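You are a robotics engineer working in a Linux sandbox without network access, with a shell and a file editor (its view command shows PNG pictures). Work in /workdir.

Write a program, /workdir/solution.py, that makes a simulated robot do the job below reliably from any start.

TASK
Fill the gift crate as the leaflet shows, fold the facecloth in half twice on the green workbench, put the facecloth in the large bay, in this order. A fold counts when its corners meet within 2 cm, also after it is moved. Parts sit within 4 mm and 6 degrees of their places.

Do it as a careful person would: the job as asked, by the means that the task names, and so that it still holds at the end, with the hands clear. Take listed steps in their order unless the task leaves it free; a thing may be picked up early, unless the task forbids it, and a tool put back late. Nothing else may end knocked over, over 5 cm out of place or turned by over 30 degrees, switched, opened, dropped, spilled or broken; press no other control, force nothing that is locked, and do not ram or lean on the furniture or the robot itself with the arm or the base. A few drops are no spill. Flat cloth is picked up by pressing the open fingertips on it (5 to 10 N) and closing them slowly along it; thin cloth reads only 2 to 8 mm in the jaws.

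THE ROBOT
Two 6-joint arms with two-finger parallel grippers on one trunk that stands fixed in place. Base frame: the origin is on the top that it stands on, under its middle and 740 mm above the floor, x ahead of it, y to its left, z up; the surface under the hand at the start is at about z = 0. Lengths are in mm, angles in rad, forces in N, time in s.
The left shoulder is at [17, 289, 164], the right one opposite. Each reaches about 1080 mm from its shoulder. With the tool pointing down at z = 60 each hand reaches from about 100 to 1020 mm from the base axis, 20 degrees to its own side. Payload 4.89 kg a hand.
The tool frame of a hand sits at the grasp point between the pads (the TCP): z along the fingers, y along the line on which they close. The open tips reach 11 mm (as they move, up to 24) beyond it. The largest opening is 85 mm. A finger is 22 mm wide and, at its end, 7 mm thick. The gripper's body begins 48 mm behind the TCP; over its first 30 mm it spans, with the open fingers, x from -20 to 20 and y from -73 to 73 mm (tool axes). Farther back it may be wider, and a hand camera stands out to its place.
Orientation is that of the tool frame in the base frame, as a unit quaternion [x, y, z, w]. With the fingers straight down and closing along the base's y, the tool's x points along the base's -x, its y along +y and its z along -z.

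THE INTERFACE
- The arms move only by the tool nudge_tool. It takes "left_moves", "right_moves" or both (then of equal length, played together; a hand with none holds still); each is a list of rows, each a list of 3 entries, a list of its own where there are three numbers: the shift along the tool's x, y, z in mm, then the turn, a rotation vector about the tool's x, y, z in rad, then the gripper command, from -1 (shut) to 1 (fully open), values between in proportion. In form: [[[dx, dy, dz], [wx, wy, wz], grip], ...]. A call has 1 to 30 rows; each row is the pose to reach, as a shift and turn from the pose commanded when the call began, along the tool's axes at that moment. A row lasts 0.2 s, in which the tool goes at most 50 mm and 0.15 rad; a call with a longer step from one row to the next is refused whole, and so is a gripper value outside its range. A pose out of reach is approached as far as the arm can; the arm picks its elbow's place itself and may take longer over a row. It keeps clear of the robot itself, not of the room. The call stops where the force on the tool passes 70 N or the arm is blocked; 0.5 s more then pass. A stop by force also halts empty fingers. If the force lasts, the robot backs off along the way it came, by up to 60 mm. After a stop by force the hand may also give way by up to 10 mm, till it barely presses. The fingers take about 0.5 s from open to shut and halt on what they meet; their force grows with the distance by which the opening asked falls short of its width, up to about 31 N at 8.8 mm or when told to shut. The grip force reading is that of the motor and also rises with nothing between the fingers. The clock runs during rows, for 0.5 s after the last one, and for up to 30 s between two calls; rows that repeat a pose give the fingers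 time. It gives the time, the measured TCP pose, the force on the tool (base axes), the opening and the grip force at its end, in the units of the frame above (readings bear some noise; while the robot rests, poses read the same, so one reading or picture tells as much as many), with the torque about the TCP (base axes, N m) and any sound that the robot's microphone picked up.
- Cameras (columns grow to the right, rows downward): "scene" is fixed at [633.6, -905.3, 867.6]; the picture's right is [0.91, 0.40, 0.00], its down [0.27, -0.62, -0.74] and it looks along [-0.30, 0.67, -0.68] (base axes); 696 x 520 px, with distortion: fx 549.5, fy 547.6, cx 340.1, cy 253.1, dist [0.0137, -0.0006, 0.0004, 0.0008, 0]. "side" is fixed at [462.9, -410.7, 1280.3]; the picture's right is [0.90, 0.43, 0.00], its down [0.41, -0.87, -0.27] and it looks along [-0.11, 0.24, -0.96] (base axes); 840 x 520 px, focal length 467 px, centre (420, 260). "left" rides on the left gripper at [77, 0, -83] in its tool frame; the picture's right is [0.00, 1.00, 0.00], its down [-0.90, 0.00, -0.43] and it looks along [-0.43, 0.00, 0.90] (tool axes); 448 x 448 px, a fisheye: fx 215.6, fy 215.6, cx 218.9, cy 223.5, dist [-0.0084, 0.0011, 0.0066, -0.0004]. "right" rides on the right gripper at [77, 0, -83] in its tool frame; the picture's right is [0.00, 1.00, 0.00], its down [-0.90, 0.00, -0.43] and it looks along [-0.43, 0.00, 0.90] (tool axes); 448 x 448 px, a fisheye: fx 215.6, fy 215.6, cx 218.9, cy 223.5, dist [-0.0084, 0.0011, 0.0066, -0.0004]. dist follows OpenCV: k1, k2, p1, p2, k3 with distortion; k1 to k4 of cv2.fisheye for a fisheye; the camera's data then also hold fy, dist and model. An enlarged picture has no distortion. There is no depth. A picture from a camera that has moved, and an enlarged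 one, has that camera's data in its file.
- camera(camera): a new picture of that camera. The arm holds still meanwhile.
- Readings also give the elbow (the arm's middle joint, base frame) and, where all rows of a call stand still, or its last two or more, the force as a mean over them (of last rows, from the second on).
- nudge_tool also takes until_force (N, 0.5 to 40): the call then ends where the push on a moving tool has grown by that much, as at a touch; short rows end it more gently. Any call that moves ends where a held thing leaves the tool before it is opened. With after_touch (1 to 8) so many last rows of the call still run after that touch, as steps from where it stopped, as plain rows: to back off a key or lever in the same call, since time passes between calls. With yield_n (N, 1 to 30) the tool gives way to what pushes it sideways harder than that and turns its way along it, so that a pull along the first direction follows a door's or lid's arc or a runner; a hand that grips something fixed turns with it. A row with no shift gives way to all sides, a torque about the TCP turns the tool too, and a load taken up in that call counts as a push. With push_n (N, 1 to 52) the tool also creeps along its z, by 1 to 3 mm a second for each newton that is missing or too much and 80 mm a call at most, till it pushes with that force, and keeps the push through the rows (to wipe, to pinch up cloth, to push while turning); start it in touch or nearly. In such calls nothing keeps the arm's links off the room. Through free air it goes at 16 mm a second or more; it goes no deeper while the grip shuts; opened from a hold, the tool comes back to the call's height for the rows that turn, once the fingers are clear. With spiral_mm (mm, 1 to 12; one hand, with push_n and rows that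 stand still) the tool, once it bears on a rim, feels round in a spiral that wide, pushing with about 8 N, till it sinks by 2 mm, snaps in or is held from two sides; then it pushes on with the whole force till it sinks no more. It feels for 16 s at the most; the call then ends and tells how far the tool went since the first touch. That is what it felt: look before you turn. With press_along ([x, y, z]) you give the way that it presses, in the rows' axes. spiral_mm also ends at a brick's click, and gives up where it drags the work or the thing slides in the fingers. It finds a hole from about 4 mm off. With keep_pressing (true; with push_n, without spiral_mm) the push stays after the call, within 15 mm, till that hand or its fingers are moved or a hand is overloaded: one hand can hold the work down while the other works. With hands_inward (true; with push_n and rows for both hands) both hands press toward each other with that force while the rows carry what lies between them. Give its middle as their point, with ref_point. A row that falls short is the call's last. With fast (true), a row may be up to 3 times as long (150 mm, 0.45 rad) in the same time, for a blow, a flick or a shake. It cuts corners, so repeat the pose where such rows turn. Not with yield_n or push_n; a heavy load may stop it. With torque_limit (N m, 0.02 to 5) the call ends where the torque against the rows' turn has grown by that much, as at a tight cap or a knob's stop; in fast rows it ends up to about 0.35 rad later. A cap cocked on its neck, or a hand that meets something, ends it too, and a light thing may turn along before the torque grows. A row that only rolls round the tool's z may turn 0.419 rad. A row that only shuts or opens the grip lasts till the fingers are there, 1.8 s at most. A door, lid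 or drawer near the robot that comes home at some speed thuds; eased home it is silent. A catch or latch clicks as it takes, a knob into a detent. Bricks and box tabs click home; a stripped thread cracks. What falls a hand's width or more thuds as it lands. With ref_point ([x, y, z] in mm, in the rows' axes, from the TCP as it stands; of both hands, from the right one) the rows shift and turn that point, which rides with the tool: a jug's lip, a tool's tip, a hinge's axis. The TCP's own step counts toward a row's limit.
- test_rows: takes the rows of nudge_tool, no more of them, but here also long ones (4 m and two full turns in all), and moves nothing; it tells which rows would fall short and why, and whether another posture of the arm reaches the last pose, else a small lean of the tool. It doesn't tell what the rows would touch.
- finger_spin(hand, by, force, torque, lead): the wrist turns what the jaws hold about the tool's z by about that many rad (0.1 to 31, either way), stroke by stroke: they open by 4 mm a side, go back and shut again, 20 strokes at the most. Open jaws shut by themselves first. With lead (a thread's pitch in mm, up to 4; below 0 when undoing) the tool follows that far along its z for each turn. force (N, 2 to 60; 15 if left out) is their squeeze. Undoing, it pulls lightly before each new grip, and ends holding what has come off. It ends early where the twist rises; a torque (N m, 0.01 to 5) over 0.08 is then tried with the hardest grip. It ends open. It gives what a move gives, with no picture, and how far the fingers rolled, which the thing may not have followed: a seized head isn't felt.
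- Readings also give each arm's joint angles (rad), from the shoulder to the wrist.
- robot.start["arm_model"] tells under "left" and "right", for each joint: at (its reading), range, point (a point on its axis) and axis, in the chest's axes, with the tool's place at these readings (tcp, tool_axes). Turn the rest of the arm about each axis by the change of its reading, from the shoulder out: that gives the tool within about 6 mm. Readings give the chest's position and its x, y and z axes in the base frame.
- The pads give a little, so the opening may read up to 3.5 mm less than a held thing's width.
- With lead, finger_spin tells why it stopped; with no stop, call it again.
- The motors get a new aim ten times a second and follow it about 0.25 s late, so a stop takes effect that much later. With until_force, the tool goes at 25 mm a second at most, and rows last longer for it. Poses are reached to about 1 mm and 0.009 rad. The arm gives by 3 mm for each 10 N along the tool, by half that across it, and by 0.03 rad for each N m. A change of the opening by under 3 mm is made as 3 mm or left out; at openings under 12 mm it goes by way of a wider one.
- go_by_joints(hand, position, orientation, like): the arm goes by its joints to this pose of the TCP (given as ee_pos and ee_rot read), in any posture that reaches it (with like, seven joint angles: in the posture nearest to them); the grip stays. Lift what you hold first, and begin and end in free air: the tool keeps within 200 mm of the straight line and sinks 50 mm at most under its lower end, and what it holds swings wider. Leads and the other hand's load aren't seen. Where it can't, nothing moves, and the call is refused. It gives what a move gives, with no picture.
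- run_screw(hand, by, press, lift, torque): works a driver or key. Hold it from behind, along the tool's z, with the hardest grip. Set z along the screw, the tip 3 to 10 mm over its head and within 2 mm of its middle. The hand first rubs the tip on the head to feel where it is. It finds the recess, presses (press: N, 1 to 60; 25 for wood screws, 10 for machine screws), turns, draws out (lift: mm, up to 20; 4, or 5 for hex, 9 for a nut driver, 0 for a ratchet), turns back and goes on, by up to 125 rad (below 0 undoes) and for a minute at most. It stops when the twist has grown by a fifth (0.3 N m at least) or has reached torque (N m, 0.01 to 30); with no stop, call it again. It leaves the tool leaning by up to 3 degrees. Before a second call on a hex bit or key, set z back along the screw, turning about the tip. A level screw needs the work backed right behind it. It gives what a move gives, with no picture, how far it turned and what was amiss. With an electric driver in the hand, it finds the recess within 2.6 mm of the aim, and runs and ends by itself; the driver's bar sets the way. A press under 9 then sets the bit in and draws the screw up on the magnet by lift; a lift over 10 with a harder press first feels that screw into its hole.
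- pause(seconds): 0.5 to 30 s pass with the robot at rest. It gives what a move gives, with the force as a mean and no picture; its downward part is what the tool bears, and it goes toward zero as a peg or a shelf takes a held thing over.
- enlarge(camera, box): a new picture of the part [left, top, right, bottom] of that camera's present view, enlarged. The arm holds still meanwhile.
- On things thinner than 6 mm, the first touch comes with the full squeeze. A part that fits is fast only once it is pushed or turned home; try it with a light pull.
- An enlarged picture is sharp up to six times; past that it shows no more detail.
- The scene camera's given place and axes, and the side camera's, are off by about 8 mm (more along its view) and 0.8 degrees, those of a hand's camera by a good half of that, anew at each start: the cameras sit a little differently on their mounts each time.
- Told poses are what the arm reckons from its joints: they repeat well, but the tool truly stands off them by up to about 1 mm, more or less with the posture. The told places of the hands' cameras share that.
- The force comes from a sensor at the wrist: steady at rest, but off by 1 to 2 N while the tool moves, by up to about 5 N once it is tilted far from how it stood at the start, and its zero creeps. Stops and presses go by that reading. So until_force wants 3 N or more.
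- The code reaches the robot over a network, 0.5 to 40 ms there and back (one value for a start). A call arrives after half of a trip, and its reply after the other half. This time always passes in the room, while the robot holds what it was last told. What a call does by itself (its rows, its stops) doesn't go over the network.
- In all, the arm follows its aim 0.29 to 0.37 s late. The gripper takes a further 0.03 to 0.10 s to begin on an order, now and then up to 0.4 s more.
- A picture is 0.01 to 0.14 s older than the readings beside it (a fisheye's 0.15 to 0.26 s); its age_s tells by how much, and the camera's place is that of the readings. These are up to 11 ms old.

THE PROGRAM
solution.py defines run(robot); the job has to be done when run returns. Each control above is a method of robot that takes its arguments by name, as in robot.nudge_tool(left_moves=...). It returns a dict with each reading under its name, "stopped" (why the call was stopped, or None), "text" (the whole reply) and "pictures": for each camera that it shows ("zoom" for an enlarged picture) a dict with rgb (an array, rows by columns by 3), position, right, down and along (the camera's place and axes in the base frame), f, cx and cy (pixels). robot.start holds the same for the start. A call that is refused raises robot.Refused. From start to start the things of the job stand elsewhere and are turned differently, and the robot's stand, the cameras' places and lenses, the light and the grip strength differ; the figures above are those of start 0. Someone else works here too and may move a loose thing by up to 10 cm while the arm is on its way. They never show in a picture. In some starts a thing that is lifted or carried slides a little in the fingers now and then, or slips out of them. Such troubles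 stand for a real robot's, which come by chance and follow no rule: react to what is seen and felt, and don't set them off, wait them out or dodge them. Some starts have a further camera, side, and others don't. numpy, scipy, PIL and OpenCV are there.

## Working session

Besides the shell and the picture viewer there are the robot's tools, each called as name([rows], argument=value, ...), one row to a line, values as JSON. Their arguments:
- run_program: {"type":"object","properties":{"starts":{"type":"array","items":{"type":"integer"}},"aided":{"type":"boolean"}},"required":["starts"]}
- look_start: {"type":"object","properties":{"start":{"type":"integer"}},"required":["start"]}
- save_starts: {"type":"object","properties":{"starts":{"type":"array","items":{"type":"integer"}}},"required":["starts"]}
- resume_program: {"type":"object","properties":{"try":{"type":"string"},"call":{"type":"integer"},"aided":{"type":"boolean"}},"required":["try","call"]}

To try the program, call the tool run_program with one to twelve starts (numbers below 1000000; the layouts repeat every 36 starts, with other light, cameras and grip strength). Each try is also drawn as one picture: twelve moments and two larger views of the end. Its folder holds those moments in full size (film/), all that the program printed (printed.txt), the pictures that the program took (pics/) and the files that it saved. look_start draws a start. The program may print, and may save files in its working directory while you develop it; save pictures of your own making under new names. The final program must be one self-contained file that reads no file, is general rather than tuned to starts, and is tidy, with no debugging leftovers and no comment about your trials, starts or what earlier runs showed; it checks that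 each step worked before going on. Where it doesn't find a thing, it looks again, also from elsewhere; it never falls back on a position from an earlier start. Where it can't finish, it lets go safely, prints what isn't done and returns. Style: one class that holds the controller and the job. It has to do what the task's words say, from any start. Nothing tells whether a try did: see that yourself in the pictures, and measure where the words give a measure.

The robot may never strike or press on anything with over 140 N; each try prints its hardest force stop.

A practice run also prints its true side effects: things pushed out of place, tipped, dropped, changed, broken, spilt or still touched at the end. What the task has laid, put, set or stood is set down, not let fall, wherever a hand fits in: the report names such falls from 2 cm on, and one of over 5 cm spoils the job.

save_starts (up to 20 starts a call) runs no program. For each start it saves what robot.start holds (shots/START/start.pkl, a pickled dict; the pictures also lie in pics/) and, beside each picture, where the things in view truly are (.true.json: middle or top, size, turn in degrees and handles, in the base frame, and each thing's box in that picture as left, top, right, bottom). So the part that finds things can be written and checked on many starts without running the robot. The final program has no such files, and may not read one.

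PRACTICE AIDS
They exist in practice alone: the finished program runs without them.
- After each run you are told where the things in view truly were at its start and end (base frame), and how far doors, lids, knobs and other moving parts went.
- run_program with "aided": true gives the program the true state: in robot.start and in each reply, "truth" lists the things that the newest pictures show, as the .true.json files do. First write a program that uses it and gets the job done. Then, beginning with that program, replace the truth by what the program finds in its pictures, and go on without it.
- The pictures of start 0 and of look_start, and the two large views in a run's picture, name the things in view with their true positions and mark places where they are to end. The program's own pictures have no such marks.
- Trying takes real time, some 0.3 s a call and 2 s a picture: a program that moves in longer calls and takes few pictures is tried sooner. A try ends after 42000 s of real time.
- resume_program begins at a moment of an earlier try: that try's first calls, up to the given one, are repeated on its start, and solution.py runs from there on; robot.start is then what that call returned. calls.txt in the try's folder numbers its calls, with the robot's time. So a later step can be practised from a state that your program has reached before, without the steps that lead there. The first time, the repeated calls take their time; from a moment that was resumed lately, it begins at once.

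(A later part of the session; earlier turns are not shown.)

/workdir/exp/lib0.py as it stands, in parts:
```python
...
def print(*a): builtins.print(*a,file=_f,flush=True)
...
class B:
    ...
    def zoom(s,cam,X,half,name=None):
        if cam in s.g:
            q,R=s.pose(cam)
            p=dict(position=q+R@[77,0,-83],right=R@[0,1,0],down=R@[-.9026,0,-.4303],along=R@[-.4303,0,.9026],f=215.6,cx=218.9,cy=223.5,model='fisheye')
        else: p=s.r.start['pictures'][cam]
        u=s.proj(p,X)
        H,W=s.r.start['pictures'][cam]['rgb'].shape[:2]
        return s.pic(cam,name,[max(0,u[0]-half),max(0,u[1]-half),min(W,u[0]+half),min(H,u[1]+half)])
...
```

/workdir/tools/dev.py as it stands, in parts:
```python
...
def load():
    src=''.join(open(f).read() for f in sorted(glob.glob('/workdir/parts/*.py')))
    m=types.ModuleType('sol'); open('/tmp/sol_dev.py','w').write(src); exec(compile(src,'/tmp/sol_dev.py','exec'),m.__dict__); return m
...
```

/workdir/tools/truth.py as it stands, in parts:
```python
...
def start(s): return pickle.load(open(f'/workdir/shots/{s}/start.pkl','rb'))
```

```bash
cd /workdir && cat parts/20_camera.py parts/40_cloth.py exp/debug.py exp/c1.py tools/build.sh tools/dev.py tools/truth.py tools/cv.py tools/mont.py
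```

```text
    # ------------------------------------------------------------------ cameras

    def lens_in_tool(self, hand):
        """The told place and axes of a hand's camera in its tool frame."""
        place, axes = self.tool(hand)
        view = self.as_view(self.robot.start["pictures"][hand], hand)
        return axes.T @ (view["place"] - place), axes.T @ view["axes"]

    @staticmethod
    def as_view(picture, camera):
        axes = Rotation.from_matrix(np.array([picture["right"], picture["down"], picture["along"]]).T).as_matrix()
        return {"rgb": np.asarray(picture["rgb"]), "camera": camera, "axes": axes,
                "place": np.array(picture["position"], float), "model": picture.get("model"),
                "f": np.array([picture["f"], picture.get("fy", picture["f"])]),
                "middle": np.array([picture["cx"], picture["cy"]]) - 0.5, "dist": picture.get("dist")}

    def eye(self, view):
        """Place and axes of a view's camera, with what is known of its mount's error."""
        mount = self.mount.get(view["camera"], np.zeros(6))
        return view["place"] + view["axes"] @ mount[:3], view["axes"] @ self.turn(mount[3:])

    def project(self, view, points):
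        """Pixels of points; those behind the camera come to lie far outside the picture."""
        place, axes = self.eye(view)
        local = (np.asarray(points, float) - place) @ axes
        depth = np.maximum(local[..., 2:], 1e-3)
        flat = local[..., :2] / depth
        if view["model"] == "fisheye":
            radius = np.maximum(np.linalg.norm(flat, axis=-1, keepdims=True), 1e-9)
            angle = np.arctan(radius)
            flat = flat / radius * angle * np.polyval([*view["dist"][::-1], 1.0], angle**2)
        return np.clip(view["middle"] + view["f"] * flat, -1e4, 1e4)

    def rays(self, view, pixels):
        flat = (np.asarray(pixels, float) - view["middle"]) / view["f"]
        if view["model"] == "fisheye":
            radius = np.maximum(np.linalg.norm(flat, axis=-1, keepdims=True), 1e-9)
            angle = radius / np.polyval([*view["dist"][::-1], 1.0], radius**2)
            flat = flat / radius * np.tan(np.minimum(angle, 1.5))
        return np.concatenate([flat, np.ones_like(flat[..., :1])], axis=-1) @ self.eye(view)[1].T

    def on_level(self, view, pixels, z):
        """Where the rays of these pixels meet the level z."""
        place, rays = self.eye(view)[0], self.rays(view, pixels)
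        return place + rays * ((z - place[2]) / np.minimum(rays[..., 2:], -1e-3))

    @staticmethod
    def sample(image, pixels, outside=0.0):
        """Bilinear values of an image at any array of pixels."""
        flat = np.asarray(pixels, np.float32).reshape(-1, 2)
        padded = np.zeros((-(-len(flat) // 1024) * 1024, 2), np.float32)
        padded[:len(flat)] = flat
        values = cv2.remap(image, padded.reshape(-1, 1024, 2), None, cv2.INTER_LINEAR, borderValue=(outside,) * 4)
        return values.reshape((-1,) + image.shape[2:])[:len(flat)].reshape(np.shape(pixels)[:-1] + image.shape[2:])

    def look(self, hand, points=None, margin=0.0):
        """A picture of a hand's camera: the whole view, or enlarged to these points and a margin round them."""
        if points is None:
            view = self.as_view(self.call("camera", camera=hand)["pictures"][hand], hand)
        else:
            view = self.as_view(self.call("enlarge", camera=hand, box=self.box_round(hand, points, margin))
                                ["pictures"]["zoom"], hand)
        view["tool"], view["gap"] = self.tool(hand), self.opening(hand)
        return view

    def box_round(self, hand, points, margin):
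        place, axes = self.tool(hand)
        lens = self.as_view(self.robot.start["pictures"][hand], hand)
        lens["place"], lens["axes"] = place + axes @ self.lens[hand][0], axes @ self.lens[hand][1]
        place, axes = self.eye(lens)
        around = np.atleast_2d(points)[:, None, :] + margin * np.r_[np.eye(3), -np.eye(3)]
        local = (around.reshape(-1, 3) - place) @ axes
        flat = local[:, :2] / np.maximum(local[:, 2:], 1.0)
        half = np.clip(np.ptp(flat, axis=0).max() / 2, 0.14, 1.1)
        middle = np.clip((flat.min(axis=0) + flat.max(axis=0)) / 2, half - [1.3, 1.5], [1.3, 1.5] - half)
        corners = np.array([[*(middle + half * np.array(signs)), 1.0] for signs in itertools.product((-1, 1), repeat=2)])
        pixels = self.project(lens, place + corners @ axes.T)
        box = [pixels[:2, 0].max(), pixels[::2, 1].max(), pixels[2:, 0].min(), pixels[1::2, 1].min()]
        return [int(np.clip(round(value), 0, lens["rgb"].shape[0])) for value in box]

    def over(self, hand, point, height, yaw=0.0, pitch=0.0):
        """The pose with the camera this high over a point; a pitch turns the camera towards straight down."""
        pose = self.at(point, height, yaw, self.lean_to(-self.heading(yaw), pitch))
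        return self.shifted(pose, -self.axes(pose) @ self.lens[hand][0])

    # ------------------------------------------------------------------ seeing the cloth

    @staticmethod
    def tint(view):
        """Per pixel the logarithms of red over green, of blue over green and of the brightness."""
        if "tint" not in view:
            logs = np.log(cv2.GaussianBlur(view["rgb"].astype(np.float32), (0, 0), 0.7) + 8.0)
            view["tint"] = np.dstack([logs[..., 0] - logs[..., 1], logs[..., 2] - logs[..., 1], logs.mean(axis=2)])
        return view["tint"]

    def cloth_outline(self, view, level=5.0):
        """The outline of the cloth on a level, anticlockwise in steps of 2 mm; None if there is none."""
        red, blue, _ = np.moveaxis(self.tint(view), 2, 0)
        mask = ((red > 0.16) & (blue > -0.1) & (red + 1.5 * blue > 0.2)).astype(np.uint8)
        contours = cv2.findContours(cv2.morphologyEx(mask, cv2.MORPH_OPEN, np.ones((2, 2))),
                                    cv2.RETR_EXTERNAL, cv2.CHAIN_APPROX_NONE)[0]
        if not contours:
            return None
        outline = self.on_level(view, max(contours, key=cv2.contourArea)[:, 0], level)[:, :2]
        if cv2.contourArea(outline.astype(np.float32), True) < 0:
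            outline = outline[::-1]
        outline = ndimage.gaussian_filter1d(outline, 1.2, axis=0, mode="wrap")
        closed = np.r_[outline, outline[:1]]
        run = np.r_[0.0, np.cumsum(np.linalg.norm(np.diff(closed, axis=0), axis=1))]
        return np.stack([np.interp(np.arange(0.0, run[-1], 2.0), run, closed[:, k]) for k in (0, 1)], axis=1)

    @staticmethod
    def inner_angles(outline, steps):
        ahead, behind = np.roll(outline, -steps, axis=0) - outline, np.roll(outline, steps, axis=0) - outline
        return (np.arctan2(behind[:, 1], behind[:, 0]) - np.arctan2(ahead[:, 1], ahead[:, 0])) % (2 * np.pi)

    def cloth_tips(self, outline):
        """The pointed places of an outline."""
        angles = (self.inner_angles(outline, 7) + self.inner_angles(outline, 15)) / 2
        tips = []
        for index in np.flatnonzero((angles == ndimage.minimum_filter1d(angles, 21, mode="wrap")) & (angles < 2.35)):
            sides = outline[[(index + 22) % len(outline), index - 22]] - outline[index]
            inward = self.unit(np.r_[self.unit(sides[0]) + self.unit(sides[1]), 0.0])
            tips.append({"index": index, "point": np.r_[outline[index], 0.0], "inward": inward, "angle": angles[index]})
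        return tips


import pickle, builtins, traceback, time
_f = open('log.txt', 'w') if __name__ != 'solution' else None
def log(*a):
    a = [np.round(x, 2).tolist() if isinstance(x, (np.ndarray, float, np.floating)) else x for x in a]
    builtins.print(*a, file=_f, flush=True)
class Dbg(Job):
    def __init__(s, robot):
        s.n = 0; s.calls = 0; s.truth = robot.start.get('truth'); s.tag = ''
        super().__init__(robot)
    def call(s, name, **a):
        r = super().call(name, **a); s.calls += 1
        if r.get('truth'): s.truth = r['truth']
        if r['stopped'] and 'as much as' not in r['stopped']: log('STOP', s.calls, r['stopped'])
        if 'sound' in r['text'] or 'hear' in r['text'] or 'thud' in r['text']: log('SOUND', s.calls, [l for l in r['text'].split('\n') if 'sound' in l or 'hear' in l or 'thud' in l])
        return r
    def th(s, name):
        T = s.truth['things'] if isinstance(s.truth, dict) else s.truth
        return [t for t in T if t['name'] == name]
    def look(s, hand, points=None, margin=0.0):
        v = super().look(hand, points, margin); s.n += 1
        v['id'] = s.n
        pickle.dump(dict(v, truth=s.truth, mount=dict(s.mount), call=s.calls, tag=s.tag), open('v%03d.pkl' % s.n, 'wb'))
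        return v
    def show(s, h, *a): log(s.calls, s.now['time_s'], *a, h, s.pose(h), s.now[h + '_force'], s.opening(h), s.now[h + '_grip_force'])

class X(Dbg):
    def top(s, c, tag=''):
        s.tag = tag
        s.move('left', s.over('left', np.r_[c[:2], 0], 480, 0, 0.2), gap=85)
        v = s.look('left', [np.r_[c[:2], 0] + d for d in ([220, 220, 0], [-220, 220, 0], [220, -220, 0], [-220, -220, 0])])
        t = s.th('facecloth')[0]; K = np.array(t['own_corners'])
        log(tag, s.n, 'call', s.calls, s.now['time_s'], K, t['lies_open'], t['top_z'])
        o = s.cloth_outline(v)
        return K, o, s.cloth_tips(o)
    def yaw(s, h, p, a, period=np.pi, near=None):
        return s.wrap(a, s.outward(h, p) if near is None else near, period)
    def pinch(s, h, p, yaw, gap=55, push=7, rows=5):
        s.move(h, s.at(p, 130, yaw), s.at(p, 45, yaw), gap=gap)
        s.move(h, s.at(p, 5, yaw), until_force=4); z = s.pose(h)[2]
        s.set_gap(h, 0, rows, push_n=push); s.show(h, 'pinch', z)
    def release(s, hs, gap=45):
        s.set_gap(hs, gap, 1)
        s.drive({h: [s.shifted(s.pose(h), [0, 0, 90])] for h in hs}, step=30)
    def single_lay(s, tip, end, u):
        p = tip['point'] + 35 * tip['inward']; a = s.bearing(tip['inward']); y = s.yaw('left', p, a)
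        s.pinch('left', p, y)
        y2 = s.wrap(y + s.bearing(-u) - a, s.outward('left', end))
        s.move('left', s.at(p, 200, y), s.at(end - u * 330, 440, y2), step=30)
        s.move('left', s.at(end - u * 330, 385, y2), s.at(end - u * 75, 55, y2), s.at(end - u * 35, 33, y2), step=20)
        s.release(['left'])
    def flatten(s):
        cr = s.th('pine gift crate')[0]['centre']; wb = s.th('green workbench')[0]['top']; cl = np.array(s.th('facecloth')[0]['centre'])
        y0 = cr[1] + 175; X1 = wb[0] + 395; C = np.array([X1 - 210, y0 + 150, 0]); s.C = C
        K, o, tips = s.top(cl, 'heap')
        for it in range(3):
            m = o.mean(0)
            real = [t for t in tips if np.linalg.norm(K[:, :2] - t['point'][:2], axis=1).min() < 20] or tips
            A = max(real, key=lambda t: np.linalg.norm(t['point'][:2] - m))
            end = np.array([C[0] - 30, y0 - 10, 0])
            s.single_lay(A, end, np.array([0, -1., 0]))
            K, o, tips = s.top(C + [0, 30, 0], 'laid')
            A = min(tips, key=lambda t: np.linalg.norm(t['point'] - end)); ia = np.linalg.norm(K - A['point'], axis=1).argmin()
            cand = [(np.linalg.norm(K[(ia + d) % 4, :2] - t['point'][:2]), i) for d in (1, 3) for i, t in enumerate(tips)]
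            if min(cand)[0] > 25: log('no B'); continue
            B = tips[min(cand)[1]]
            pa = A['point'] + 35 * A['inward']; pb = B['point'] + 35 * B['inward']
            body = np.sign(np.cross(B['point'] - A['point'], np.r_[o.mean(0), 0] - A['point'])[2])  # +1: body on the left
            ya = s.yaw('right', pa, s.bearing(A['inward']), 2 * np.pi) ; yb = s.yaw('left', pb, s.bearing(B['inward']))
            s.pinch('right', pa, ya)
            s.pinch('left', pb, yb)
            u = np.array([body, 0, 0.])   # lay direction
            ya2 = ya + s.wrap(s.bearing(-u + [0, 1, 0]) - s.bearing(A['inward'])); yb2 = yb + s.wrap(s.bearing(-u + [0, -1, 0]) - s.bearing(B['inward']))
            log('body', body, ya, ya2, yb, yb2)
            def two(d, z, w=122, lean=0.0):
                a = C + u * d + [0, -w, 0]
                return s.at(a, z, ya2, s.lean_to(a - s.base('right'), lean)), s.at(C + u * d + [0, w, 0], z, yb2)
            def go(P, step): s.drive({'right': [p[0] for p in P], 'left': [p[1] for p in P]}, step=step)
            L = 0.5 if body < 0 else 0
            go([(s.at(pa, 150, ya), s.at(pb, 150, yb)), two(-60, 350, lean=L), two(-170, 350, lean=L)], 25)
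            s.tag = 'hang'; s.look('left'); s.show('left'); s.show('right'); log(np.array(s.th('facecloth')[0]['own_corners']))
            go([two(-170, 295, lean=L), two(85, 55), two(125, 33)], 20)
            s.release(['left', 'right'])
            s.move('right', s.shifted(s.pose('right'), [0, 0, 120]), s.at([450, -250, 330]))
            K, o, tips = s.top(C, 'flat')
            if s.th('facecloth')[0]['lies_open'] > 0.9: return K
        return None
def run(robot):
    s = X(robot); K = s.flatten()
    if K is None: return
    # single arm fold: far edge middle -> near edge middle
    order = np.argsort(K[:, 0]); a = K[order[2:]].mean(0); b = K[order[:2]].mean(0); u = s.unit((b - a) * [1, 1, 0])
    var = int(robot.start['left_ee_pos'][0]) % 2; log('var', var)
    p = a + u * 30; y = s.yaw('left', p, s.bearing(u) + (np.pi / 2 if var else 0))
    s.pinch('left', p, y, 55 if var else 80)
    q = b - u * 25
    s.move('left', *[s.at(p + (q - p) * (1 - np.cos(t)) / 2, 33 + 85 * np.sin(t), y) for t in np.linspace(0.3, np.pi, 10)], step=15)
    s.release(['left']); s.top(s.C, 'fold')
#!/bin/bash
# build.sh [experiment]  -> solution.py
cd /workdir
if [ -n "$1" ]; then cat $(ls parts/*.py | grep -v 99_run) exp/debug.py exp/$1.py > solution.py; else cat parts/*.py > solution.py; fi
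python3 -m py_compile solution.py && wc -l solution.py; date
import sys,pickle,glob,types,numpy as np,cv2
sys.path.insert(0,'/workdir/tools')
from truth import *
from mont import montage
np.set_printoptions(precision=2,suppress=True,linewidth=170)
def load():
    src=''.join(open(f).read() for f in sorted(glob.glob('/workdir/parts/*.py')))
    m=types.ModuleType('sol'); open('/tmp/sol_dev.py','w').write(src); exec(compile(src,'/tmp/sol_dev.py','exec'),m.__dict__); return m
S=load()
class Fake:
    def __init__(s,n): s.start=start(n)
def job(n=0): return S.Job(Fake(n))
def views(run): return [pickle.load(open(f,'rb')) for f in sorted(glob.glob(run+'/v*.pkl'))]
def bgr(v): return np.ascontiguousarray(v['rgb'][:,:,::-1])
def tr(v,name):
    T=v['truth']['things'] if isinstance(v['truth'],dict) else v['truth']
    return [t for t in T if t['name']==name]
import json,pickle
def truth(s):
    T={}
    for c in ['scene','side','left','right']:
        try: J=json.load(open(f'/workdir/shots/{s}/pics/000_{c}.true.json'))['things']
        except: continue
        for i,t in enumerate(J):
            T[(t['name'],str(t.get('centre',t.get('top'))))]=t
    d={}
    for k,t in T.items(): d.setdefault(t['name'],[]).append(t)
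    return d
def start(s): return pickle.load(open(f'/workdir/shots/{s}/start.pkl','rb'))
from dev import *
def ortho(j,v,c,half=260,res=1.0,z=5):
    g=np.arange(-half,half,res); X=np.stack(np.broadcast_arrays(c[0]+g[:,None],c[1]+g[None,:],z),-1)
    return j.sample(bgr(v),j.project(v,X)), (lambda p:(int((p[1]-c[1]+half)/res),int((p[0]-c[0]+half)/res)))
if __name__=='__main__':
    j=job(0); rows=[]; n=int(sys.argv[2])
    for r in sorted(glob.glob('/workdir/runs/'+sys.argv[1]+'*')):
        ims=[]
        for v in views(r):
            t=tr(v,'facecloth')
            if not t or v['model']=='fisheye': im=cv2.resize(bgr(v),(260,260))
            else:
                im,px=ortho(j,v,t[0]['centre'],res=2); o=j.cloth_outline(v)
                for i,k in enumerate(t[0]['own_corners']): cv2.circle(im,px(k),3,(255,0,0),-1 if k[2]>5 else 1)
                if o is not None:
                    for q in j.cloth_tips(o): cv2.line(im,px(q['point']),px(q['point']+30*q['inward']),(0,0,0))
            cv2.putText(im,r.split('start')[1]+' '+v['tag'],(3,14),0,.5,(0,0,255),1); ims.append(im)
        rows+=(ims+[np.zeros((260,260,3),np.uint8)]*n)[:n]
    montage(rows,n,'/workdir/view/a.png')
import sys, cv2, numpy as np
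def montage(ims, cols, out, scale=1.0, labels=None):
    h=max(i.shape[0] for i in ims); w=max(i.shape[1] for i in ims)
    rows=(len(ims)+cols-1)//cols
    M=np.zeros((rows*h,cols*w,3),np.uint8)
    for k,i in enumerate(ims):
        i=i.copy()
        if labels: cv2.putText(i,str(labels[k]),(5,22),0,0.7,(0,0,255),2)
        M[k//cols*h:k//cols*h+i.shape[0],k%cols*w:k%cols*w+i.shape[1]]=i
    if scale!=1: M=cv2.resize(M,None,fx=scale,fy=scale,interpolation=cv2.INTER_AREA if scale<1 else cv2.INTER_CUBIC)
    cv2.imwrite(out,M)
if __name__=='__main__':
    out=sys.argv[1]; cols=int(sys.argv[2]); sc=float(sys.argv[3]); fs=sys.argv[4:]
    montage([cv2.imread(f) for f in fs],cols,out,sc,[f.split('/')[-1][:-4] if 'shots' not in f else f.split('/')[1] for f in fs])
```

View /workdir/view/a.png

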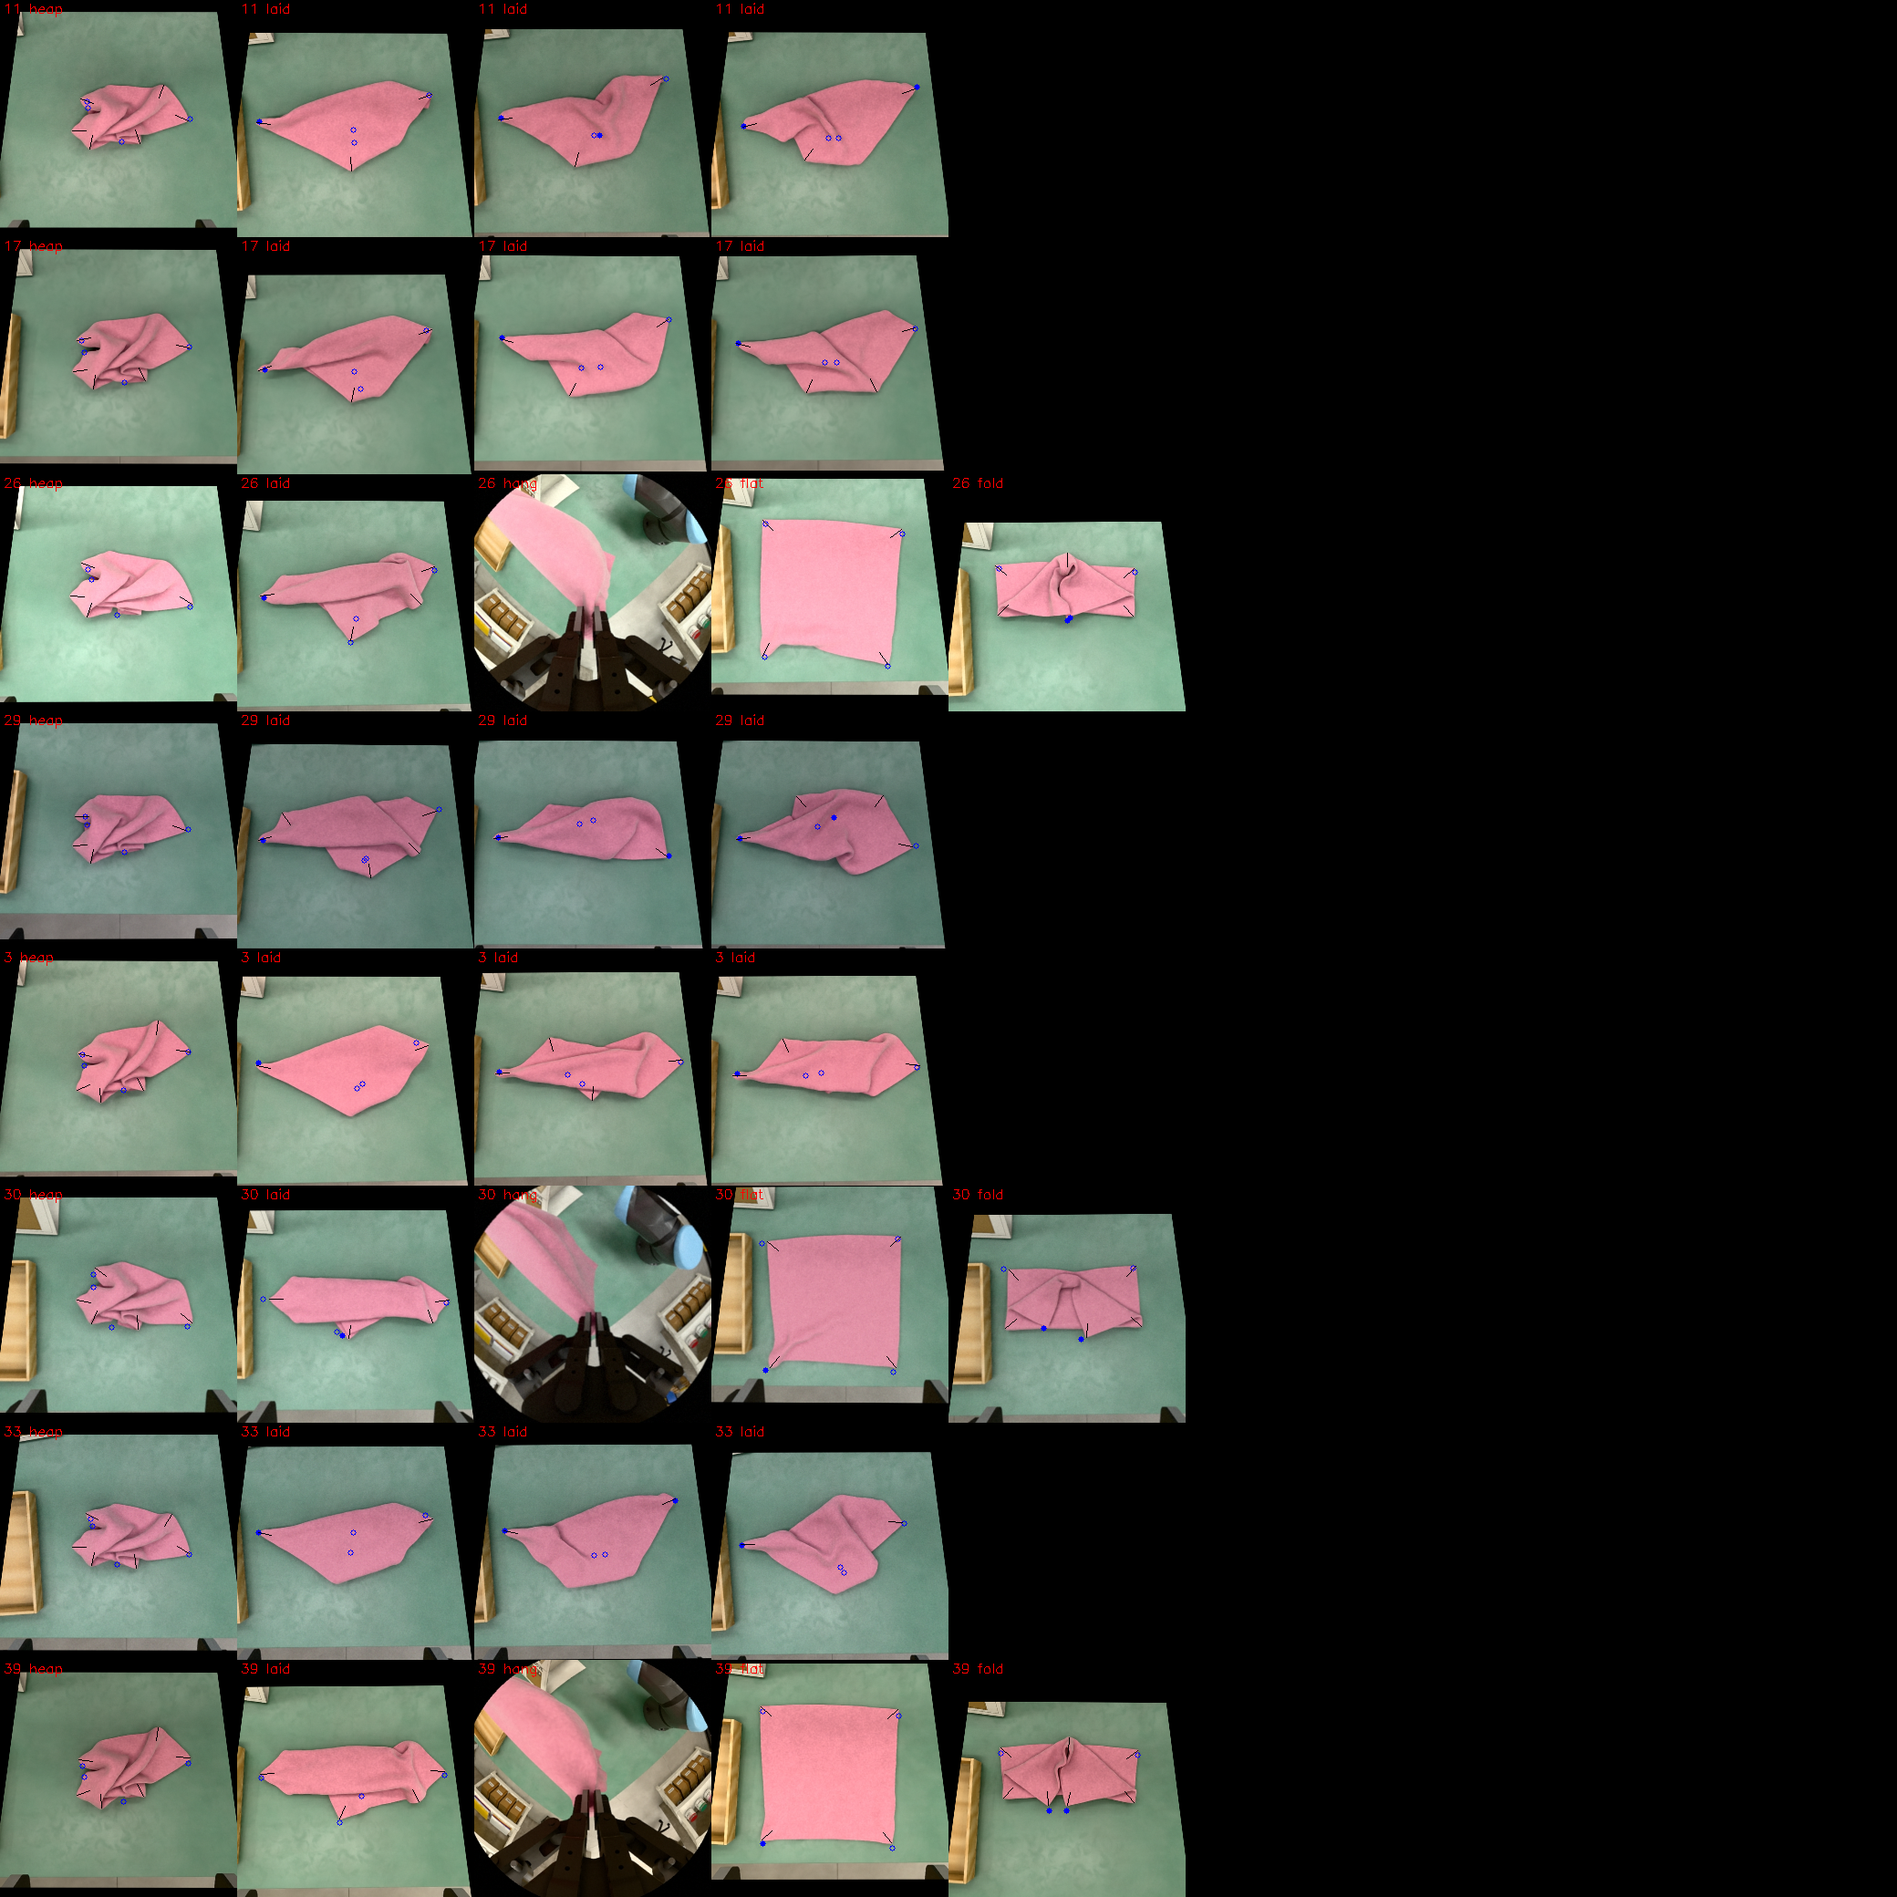

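View /workdir/start0/pics/000_scene.png

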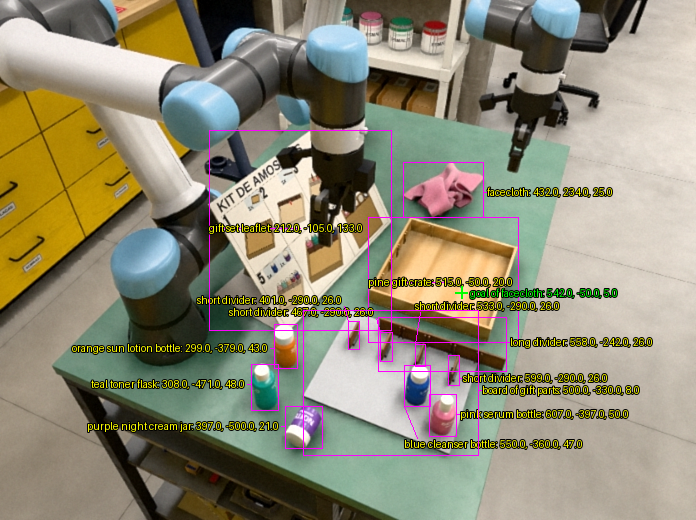

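```bash
cd /workdir && ls runs/003_start6 runs/003_start6/pics runs/004_start2/pics runs/005_start2/pics runs/005_start9/pics | grep -v json | tr '\n' ' '; cat shots/0/pics/000_side.true.json | python3 -c "
import json,sys
J=json.load(sys.stdin)
print([k for k in J])
for t in J['things']: print(t)"; python3 -c "
import pickle
s=pickle.load(open('/workdir/shots/0/start.pkl','rb'))
print(s['arm_model']['right']['range'], s['arm_model']['left']['range'])
print([k for k in s])"
```

```text
runs/003_start6: board.png board2.png calls.txt cloth.png crate.png crate2.png film film.png leaf.png leaf_a.png leaf_b.png leaf_c.png leaf_d.png lz.png pics printed.txt solution.py  runs/003_start6/pics: 000_left.png 000_right.png 000_scene.png 000_side.png 001_zoom.png 002_zoom.png 003_zoom.png 004_zoom.png 005_zoom.png 006_zoom.png 007_zoom.png 008_zoom.png 009_zoom.png 010_zoom.png 011_zoom.png 012_left.png  runs/004_start2/pics: 000_left.png 000_right.png 000_scene.png 000_side.png 002_left.png 003_zoom.png 004_right.png 005_zoom.png 008_right.png 009_zoom.png 010_zoom.png 011_zoom.png 013_right.png 014_zoom.png 015_zoom.png 019_left.png 023_left.png 025_left.png 027_left.png 028_scene.png  runs/005_start2/pics: 000_left.png 000_right.png 000_scene.png 000_side.png 008_left.png 010_left.png 013_left.png 015_right.png 016_zoom.png  runs/005_start9/pics: 000_left.png 000_right.png 000_scene.png 000_side.png 008_left.png 010_left.png 013_left.png 015_right.png 016_zoom.png ['time_s', 'things']
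{'name': 'pine gift crate', 'centre': [515.0, -50.0, 20.0], 'size': [258.0, 252.0, 40.0], 'yaw': 90.0, 'tilt': 0, 'foot_top_z': [0.0, 40.0], 'box': [430, 220, 551, 342]}
{'name': 'long divider', 'centre': [558.0, -242.0, 26.0], 'size': [245.0, 11.0, 36.0], 'yaw': -179.0, 'tilt': 0, 'foot_top_z': [8.0, 44.0], 'box': [436, 329, 523, 369]}
{'name': 'short divider', 'centre': [599.0, -290.0, 26.0], 'size': [45.0, 4.0, 36.0], 'yaw': 90.0, 'tilt': 0, 'foot_top_z': [8.0, 44.0], 'box': [481, 364, 491, 381]}
{'name': 'short divider', 'centre': [533.0, -290.0, 26.0], 'size': [45.0, 4.0, 36.0], 'yaw': 90.0, 'tilt': 0, 'foot_top_z': [8.0, 44.0], 'box': [459, 354, 467, 371]}
{'name': 'short divider', 'centre': [467.0, -290.0, 26.0], 'size': [45.0, 4.0, 36.0], 'yaw': 90.0, 'tilt': 0, 'foot_top_z': [8.0, 44.0]}
{'name': 'short divider', 'centre': [401.0, -290.0, 26.0], 'size': [45.0, 4.0, 36.0], 'yaw': 90.0, 'tilt': 0, 'foot_top_z': [8.0, 44.0], 'box': [413, 336, 420, 350]}
{'name': 'pink serum bottle', 'centre': [607.0, -397.0, 50.0], 'size': [38.0, 38.0, 84.0], 'yaw': -24.0, 'tilt': 0, 'foot_top_z': [8.0, 92.0], 'box': [465, 405, 482, 422]}
{'name': 'teal toner flask', 'centre': [308.0, -471.0, 48.0], 'size': [40.0, 40.0, 96.0], 'yaw': 42.0, 'tilt': 0, 'foot_top_z': [0.0, 96.0], 'box': [346, 382, 365, 399]}
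{'name': 'orange sun lotion bottle', 'centre': [299.0, -379.0, 43.0], 'size': [40.0, 40.0, 86.0], 'yaw': -149.0, 'tilt': 0, 'foot_top_z': [0.0, 86.0], 'box': [360, 347, 377, 364]}
{'name': 'purple night cream jar', 'centre': [397.0, -500.0, 21.0], 'size': [41.0, 41.0, 56.0], 'yaw': -3.0, 'tilt': 90, 'foot_top_z': [-3.0, 44.0], 'box': [370, 402, 394, 430]}
{'name': 'blue cleanser bottle', 'centre': [550.0, -360.0, 47.0], 'size': [39.0, 39.0, 78.0], 'yaw': 180.0, 'tilt': 0, 'foot_top_z': [8.0, 86.0], 'box': [451, 382, 467, 398]}
{'name': 'facecloth', 'centre': [432.0, 234.0, 25.0], 'corners': [[427.0, 130.0, 25.0], [506.0, 363.0, 3.0], [415.0, 356.0, 30.0], [335.0, 197.0, 4.0]], 'top_z': 68.0, 'own_corners': [[378.0, 186.0, 3.0], [482.0, 209.0, 3.0], [506.0, 363.0, 3.0], [335.0, 197.0, 4.0]], 'lies_open': 0.29, 'box': [465, 145, 538, 213]}
{'name': 'green workbench', 'top': [300.0, 30.0, 0.0], 'size': [1190.0, 790.0], 'yaw': 90.0}
{'name': 'large bay', 'top': [542.0, -50.0, 5.0], 'size': [242.0, 184.0], 'yaw': 90.0}
{'name': 'board of gift parts', 'centre': [500.0, -330.0, 8.0], 'size': [220.0, 270.0, 16.0], 'yaw': 90.0, 'tilt': 0, 'foot_top_z': [0.0, 16.0], 'box': [382, 319, 507, 433]}
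{'name': 'gift set leaflet', 'centre': [212.0, -105.0, 133.0], 'size': [420.0, 193.0, 265.0], 'yaw': 80.0, 'tilt': 0, 'foot_top_z': [0.0, 265.0], 'box': [302, 145, 453, 335]}
[[-2.96706, 2.96706], [-1.65806, 1.95477], [0.0, 0.0], [0.03491, 2.86234], [-1.15192, 4.76475], [-2.96706, 2.96706], [-3.05433, 3.05433]] [[-2.96706, 2.96706], [-1.65806, 1.95477], [0.0, 0.0], [0.03491, 2.86234], [-1.15192, 4.76475], [-2.96706, 2.96706], [-3.05433, 3.05433]]
['stopped', 'text', 'time_s', 'left_ee_pos', 'left_ee_rot', 'left_force', 'left_torque', 'left_finger_gap', 'left_grip_force', 'left_joint angles', 'left_elbow', 'right_ee_pos', 'right_ee_rot', 'right_force', 'right_torque', 'right_finger_gap', 'right_grip_force', 'right_joint angles', 'right_elbow', 'chest position', 'chest axes', 'pictures', 'arm_model']
```

```bash
cd /workdir && python3 tools/mont.py view/a.png 3 0.8 runs/003_start6/crate.png runs/003_start6/crate2.png runs/003_start6/board.png runs/003_start6/board2.png runs/003_start6/leaf.png runs/004_start2/pics/014_zoom.png; python3 -c "
import cv2,glob
for f in sorted(glob.glob('/workdir/runs/003_start6/*.png')+glob.glob('/workdir/runs/004_start2/pics/*zoom.png')): print(f[14:],cv2.imread(f).shape)"
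```

```text
003_start6/board.png (517, 696, 3)
003_start6/board2.png (517, 696, 3)
003_start6/cloth.png (517, 696, 3)
003_start6/crate.png (517, 696, 3)
003_start6/crate2.png (517, 696, 3)
003_start6/film.png (1000, 1280, 3)
003_start6/leaf.png (517, 696, 3)
003_start6/leaf_a.png (517, 696, 3)
003_start6/leaf_b.png (517, 696, 3)
003_start6/leaf_c.png (517, 696, 3)
003_start6/leaf_d.png (517, 696, 3)
003_start6/lz.png (448, 448, 3)
004_start2/pics/003_zoom.png (448, 448, 3)
004_start2/pics/005_zoom.png (448, 448, 3)
004_start2/pics/009_zoom.png (448, 448, 3)
004_start2/pics/010_zoom.png (448, 448, 3)
004_start2/pics/011_zoom.png (448, 448, 3)
004_start2/pics/014_zoom.png (448, 448, 3)
004_start2/pics/015_zoom.png (448, 448, 3)
```

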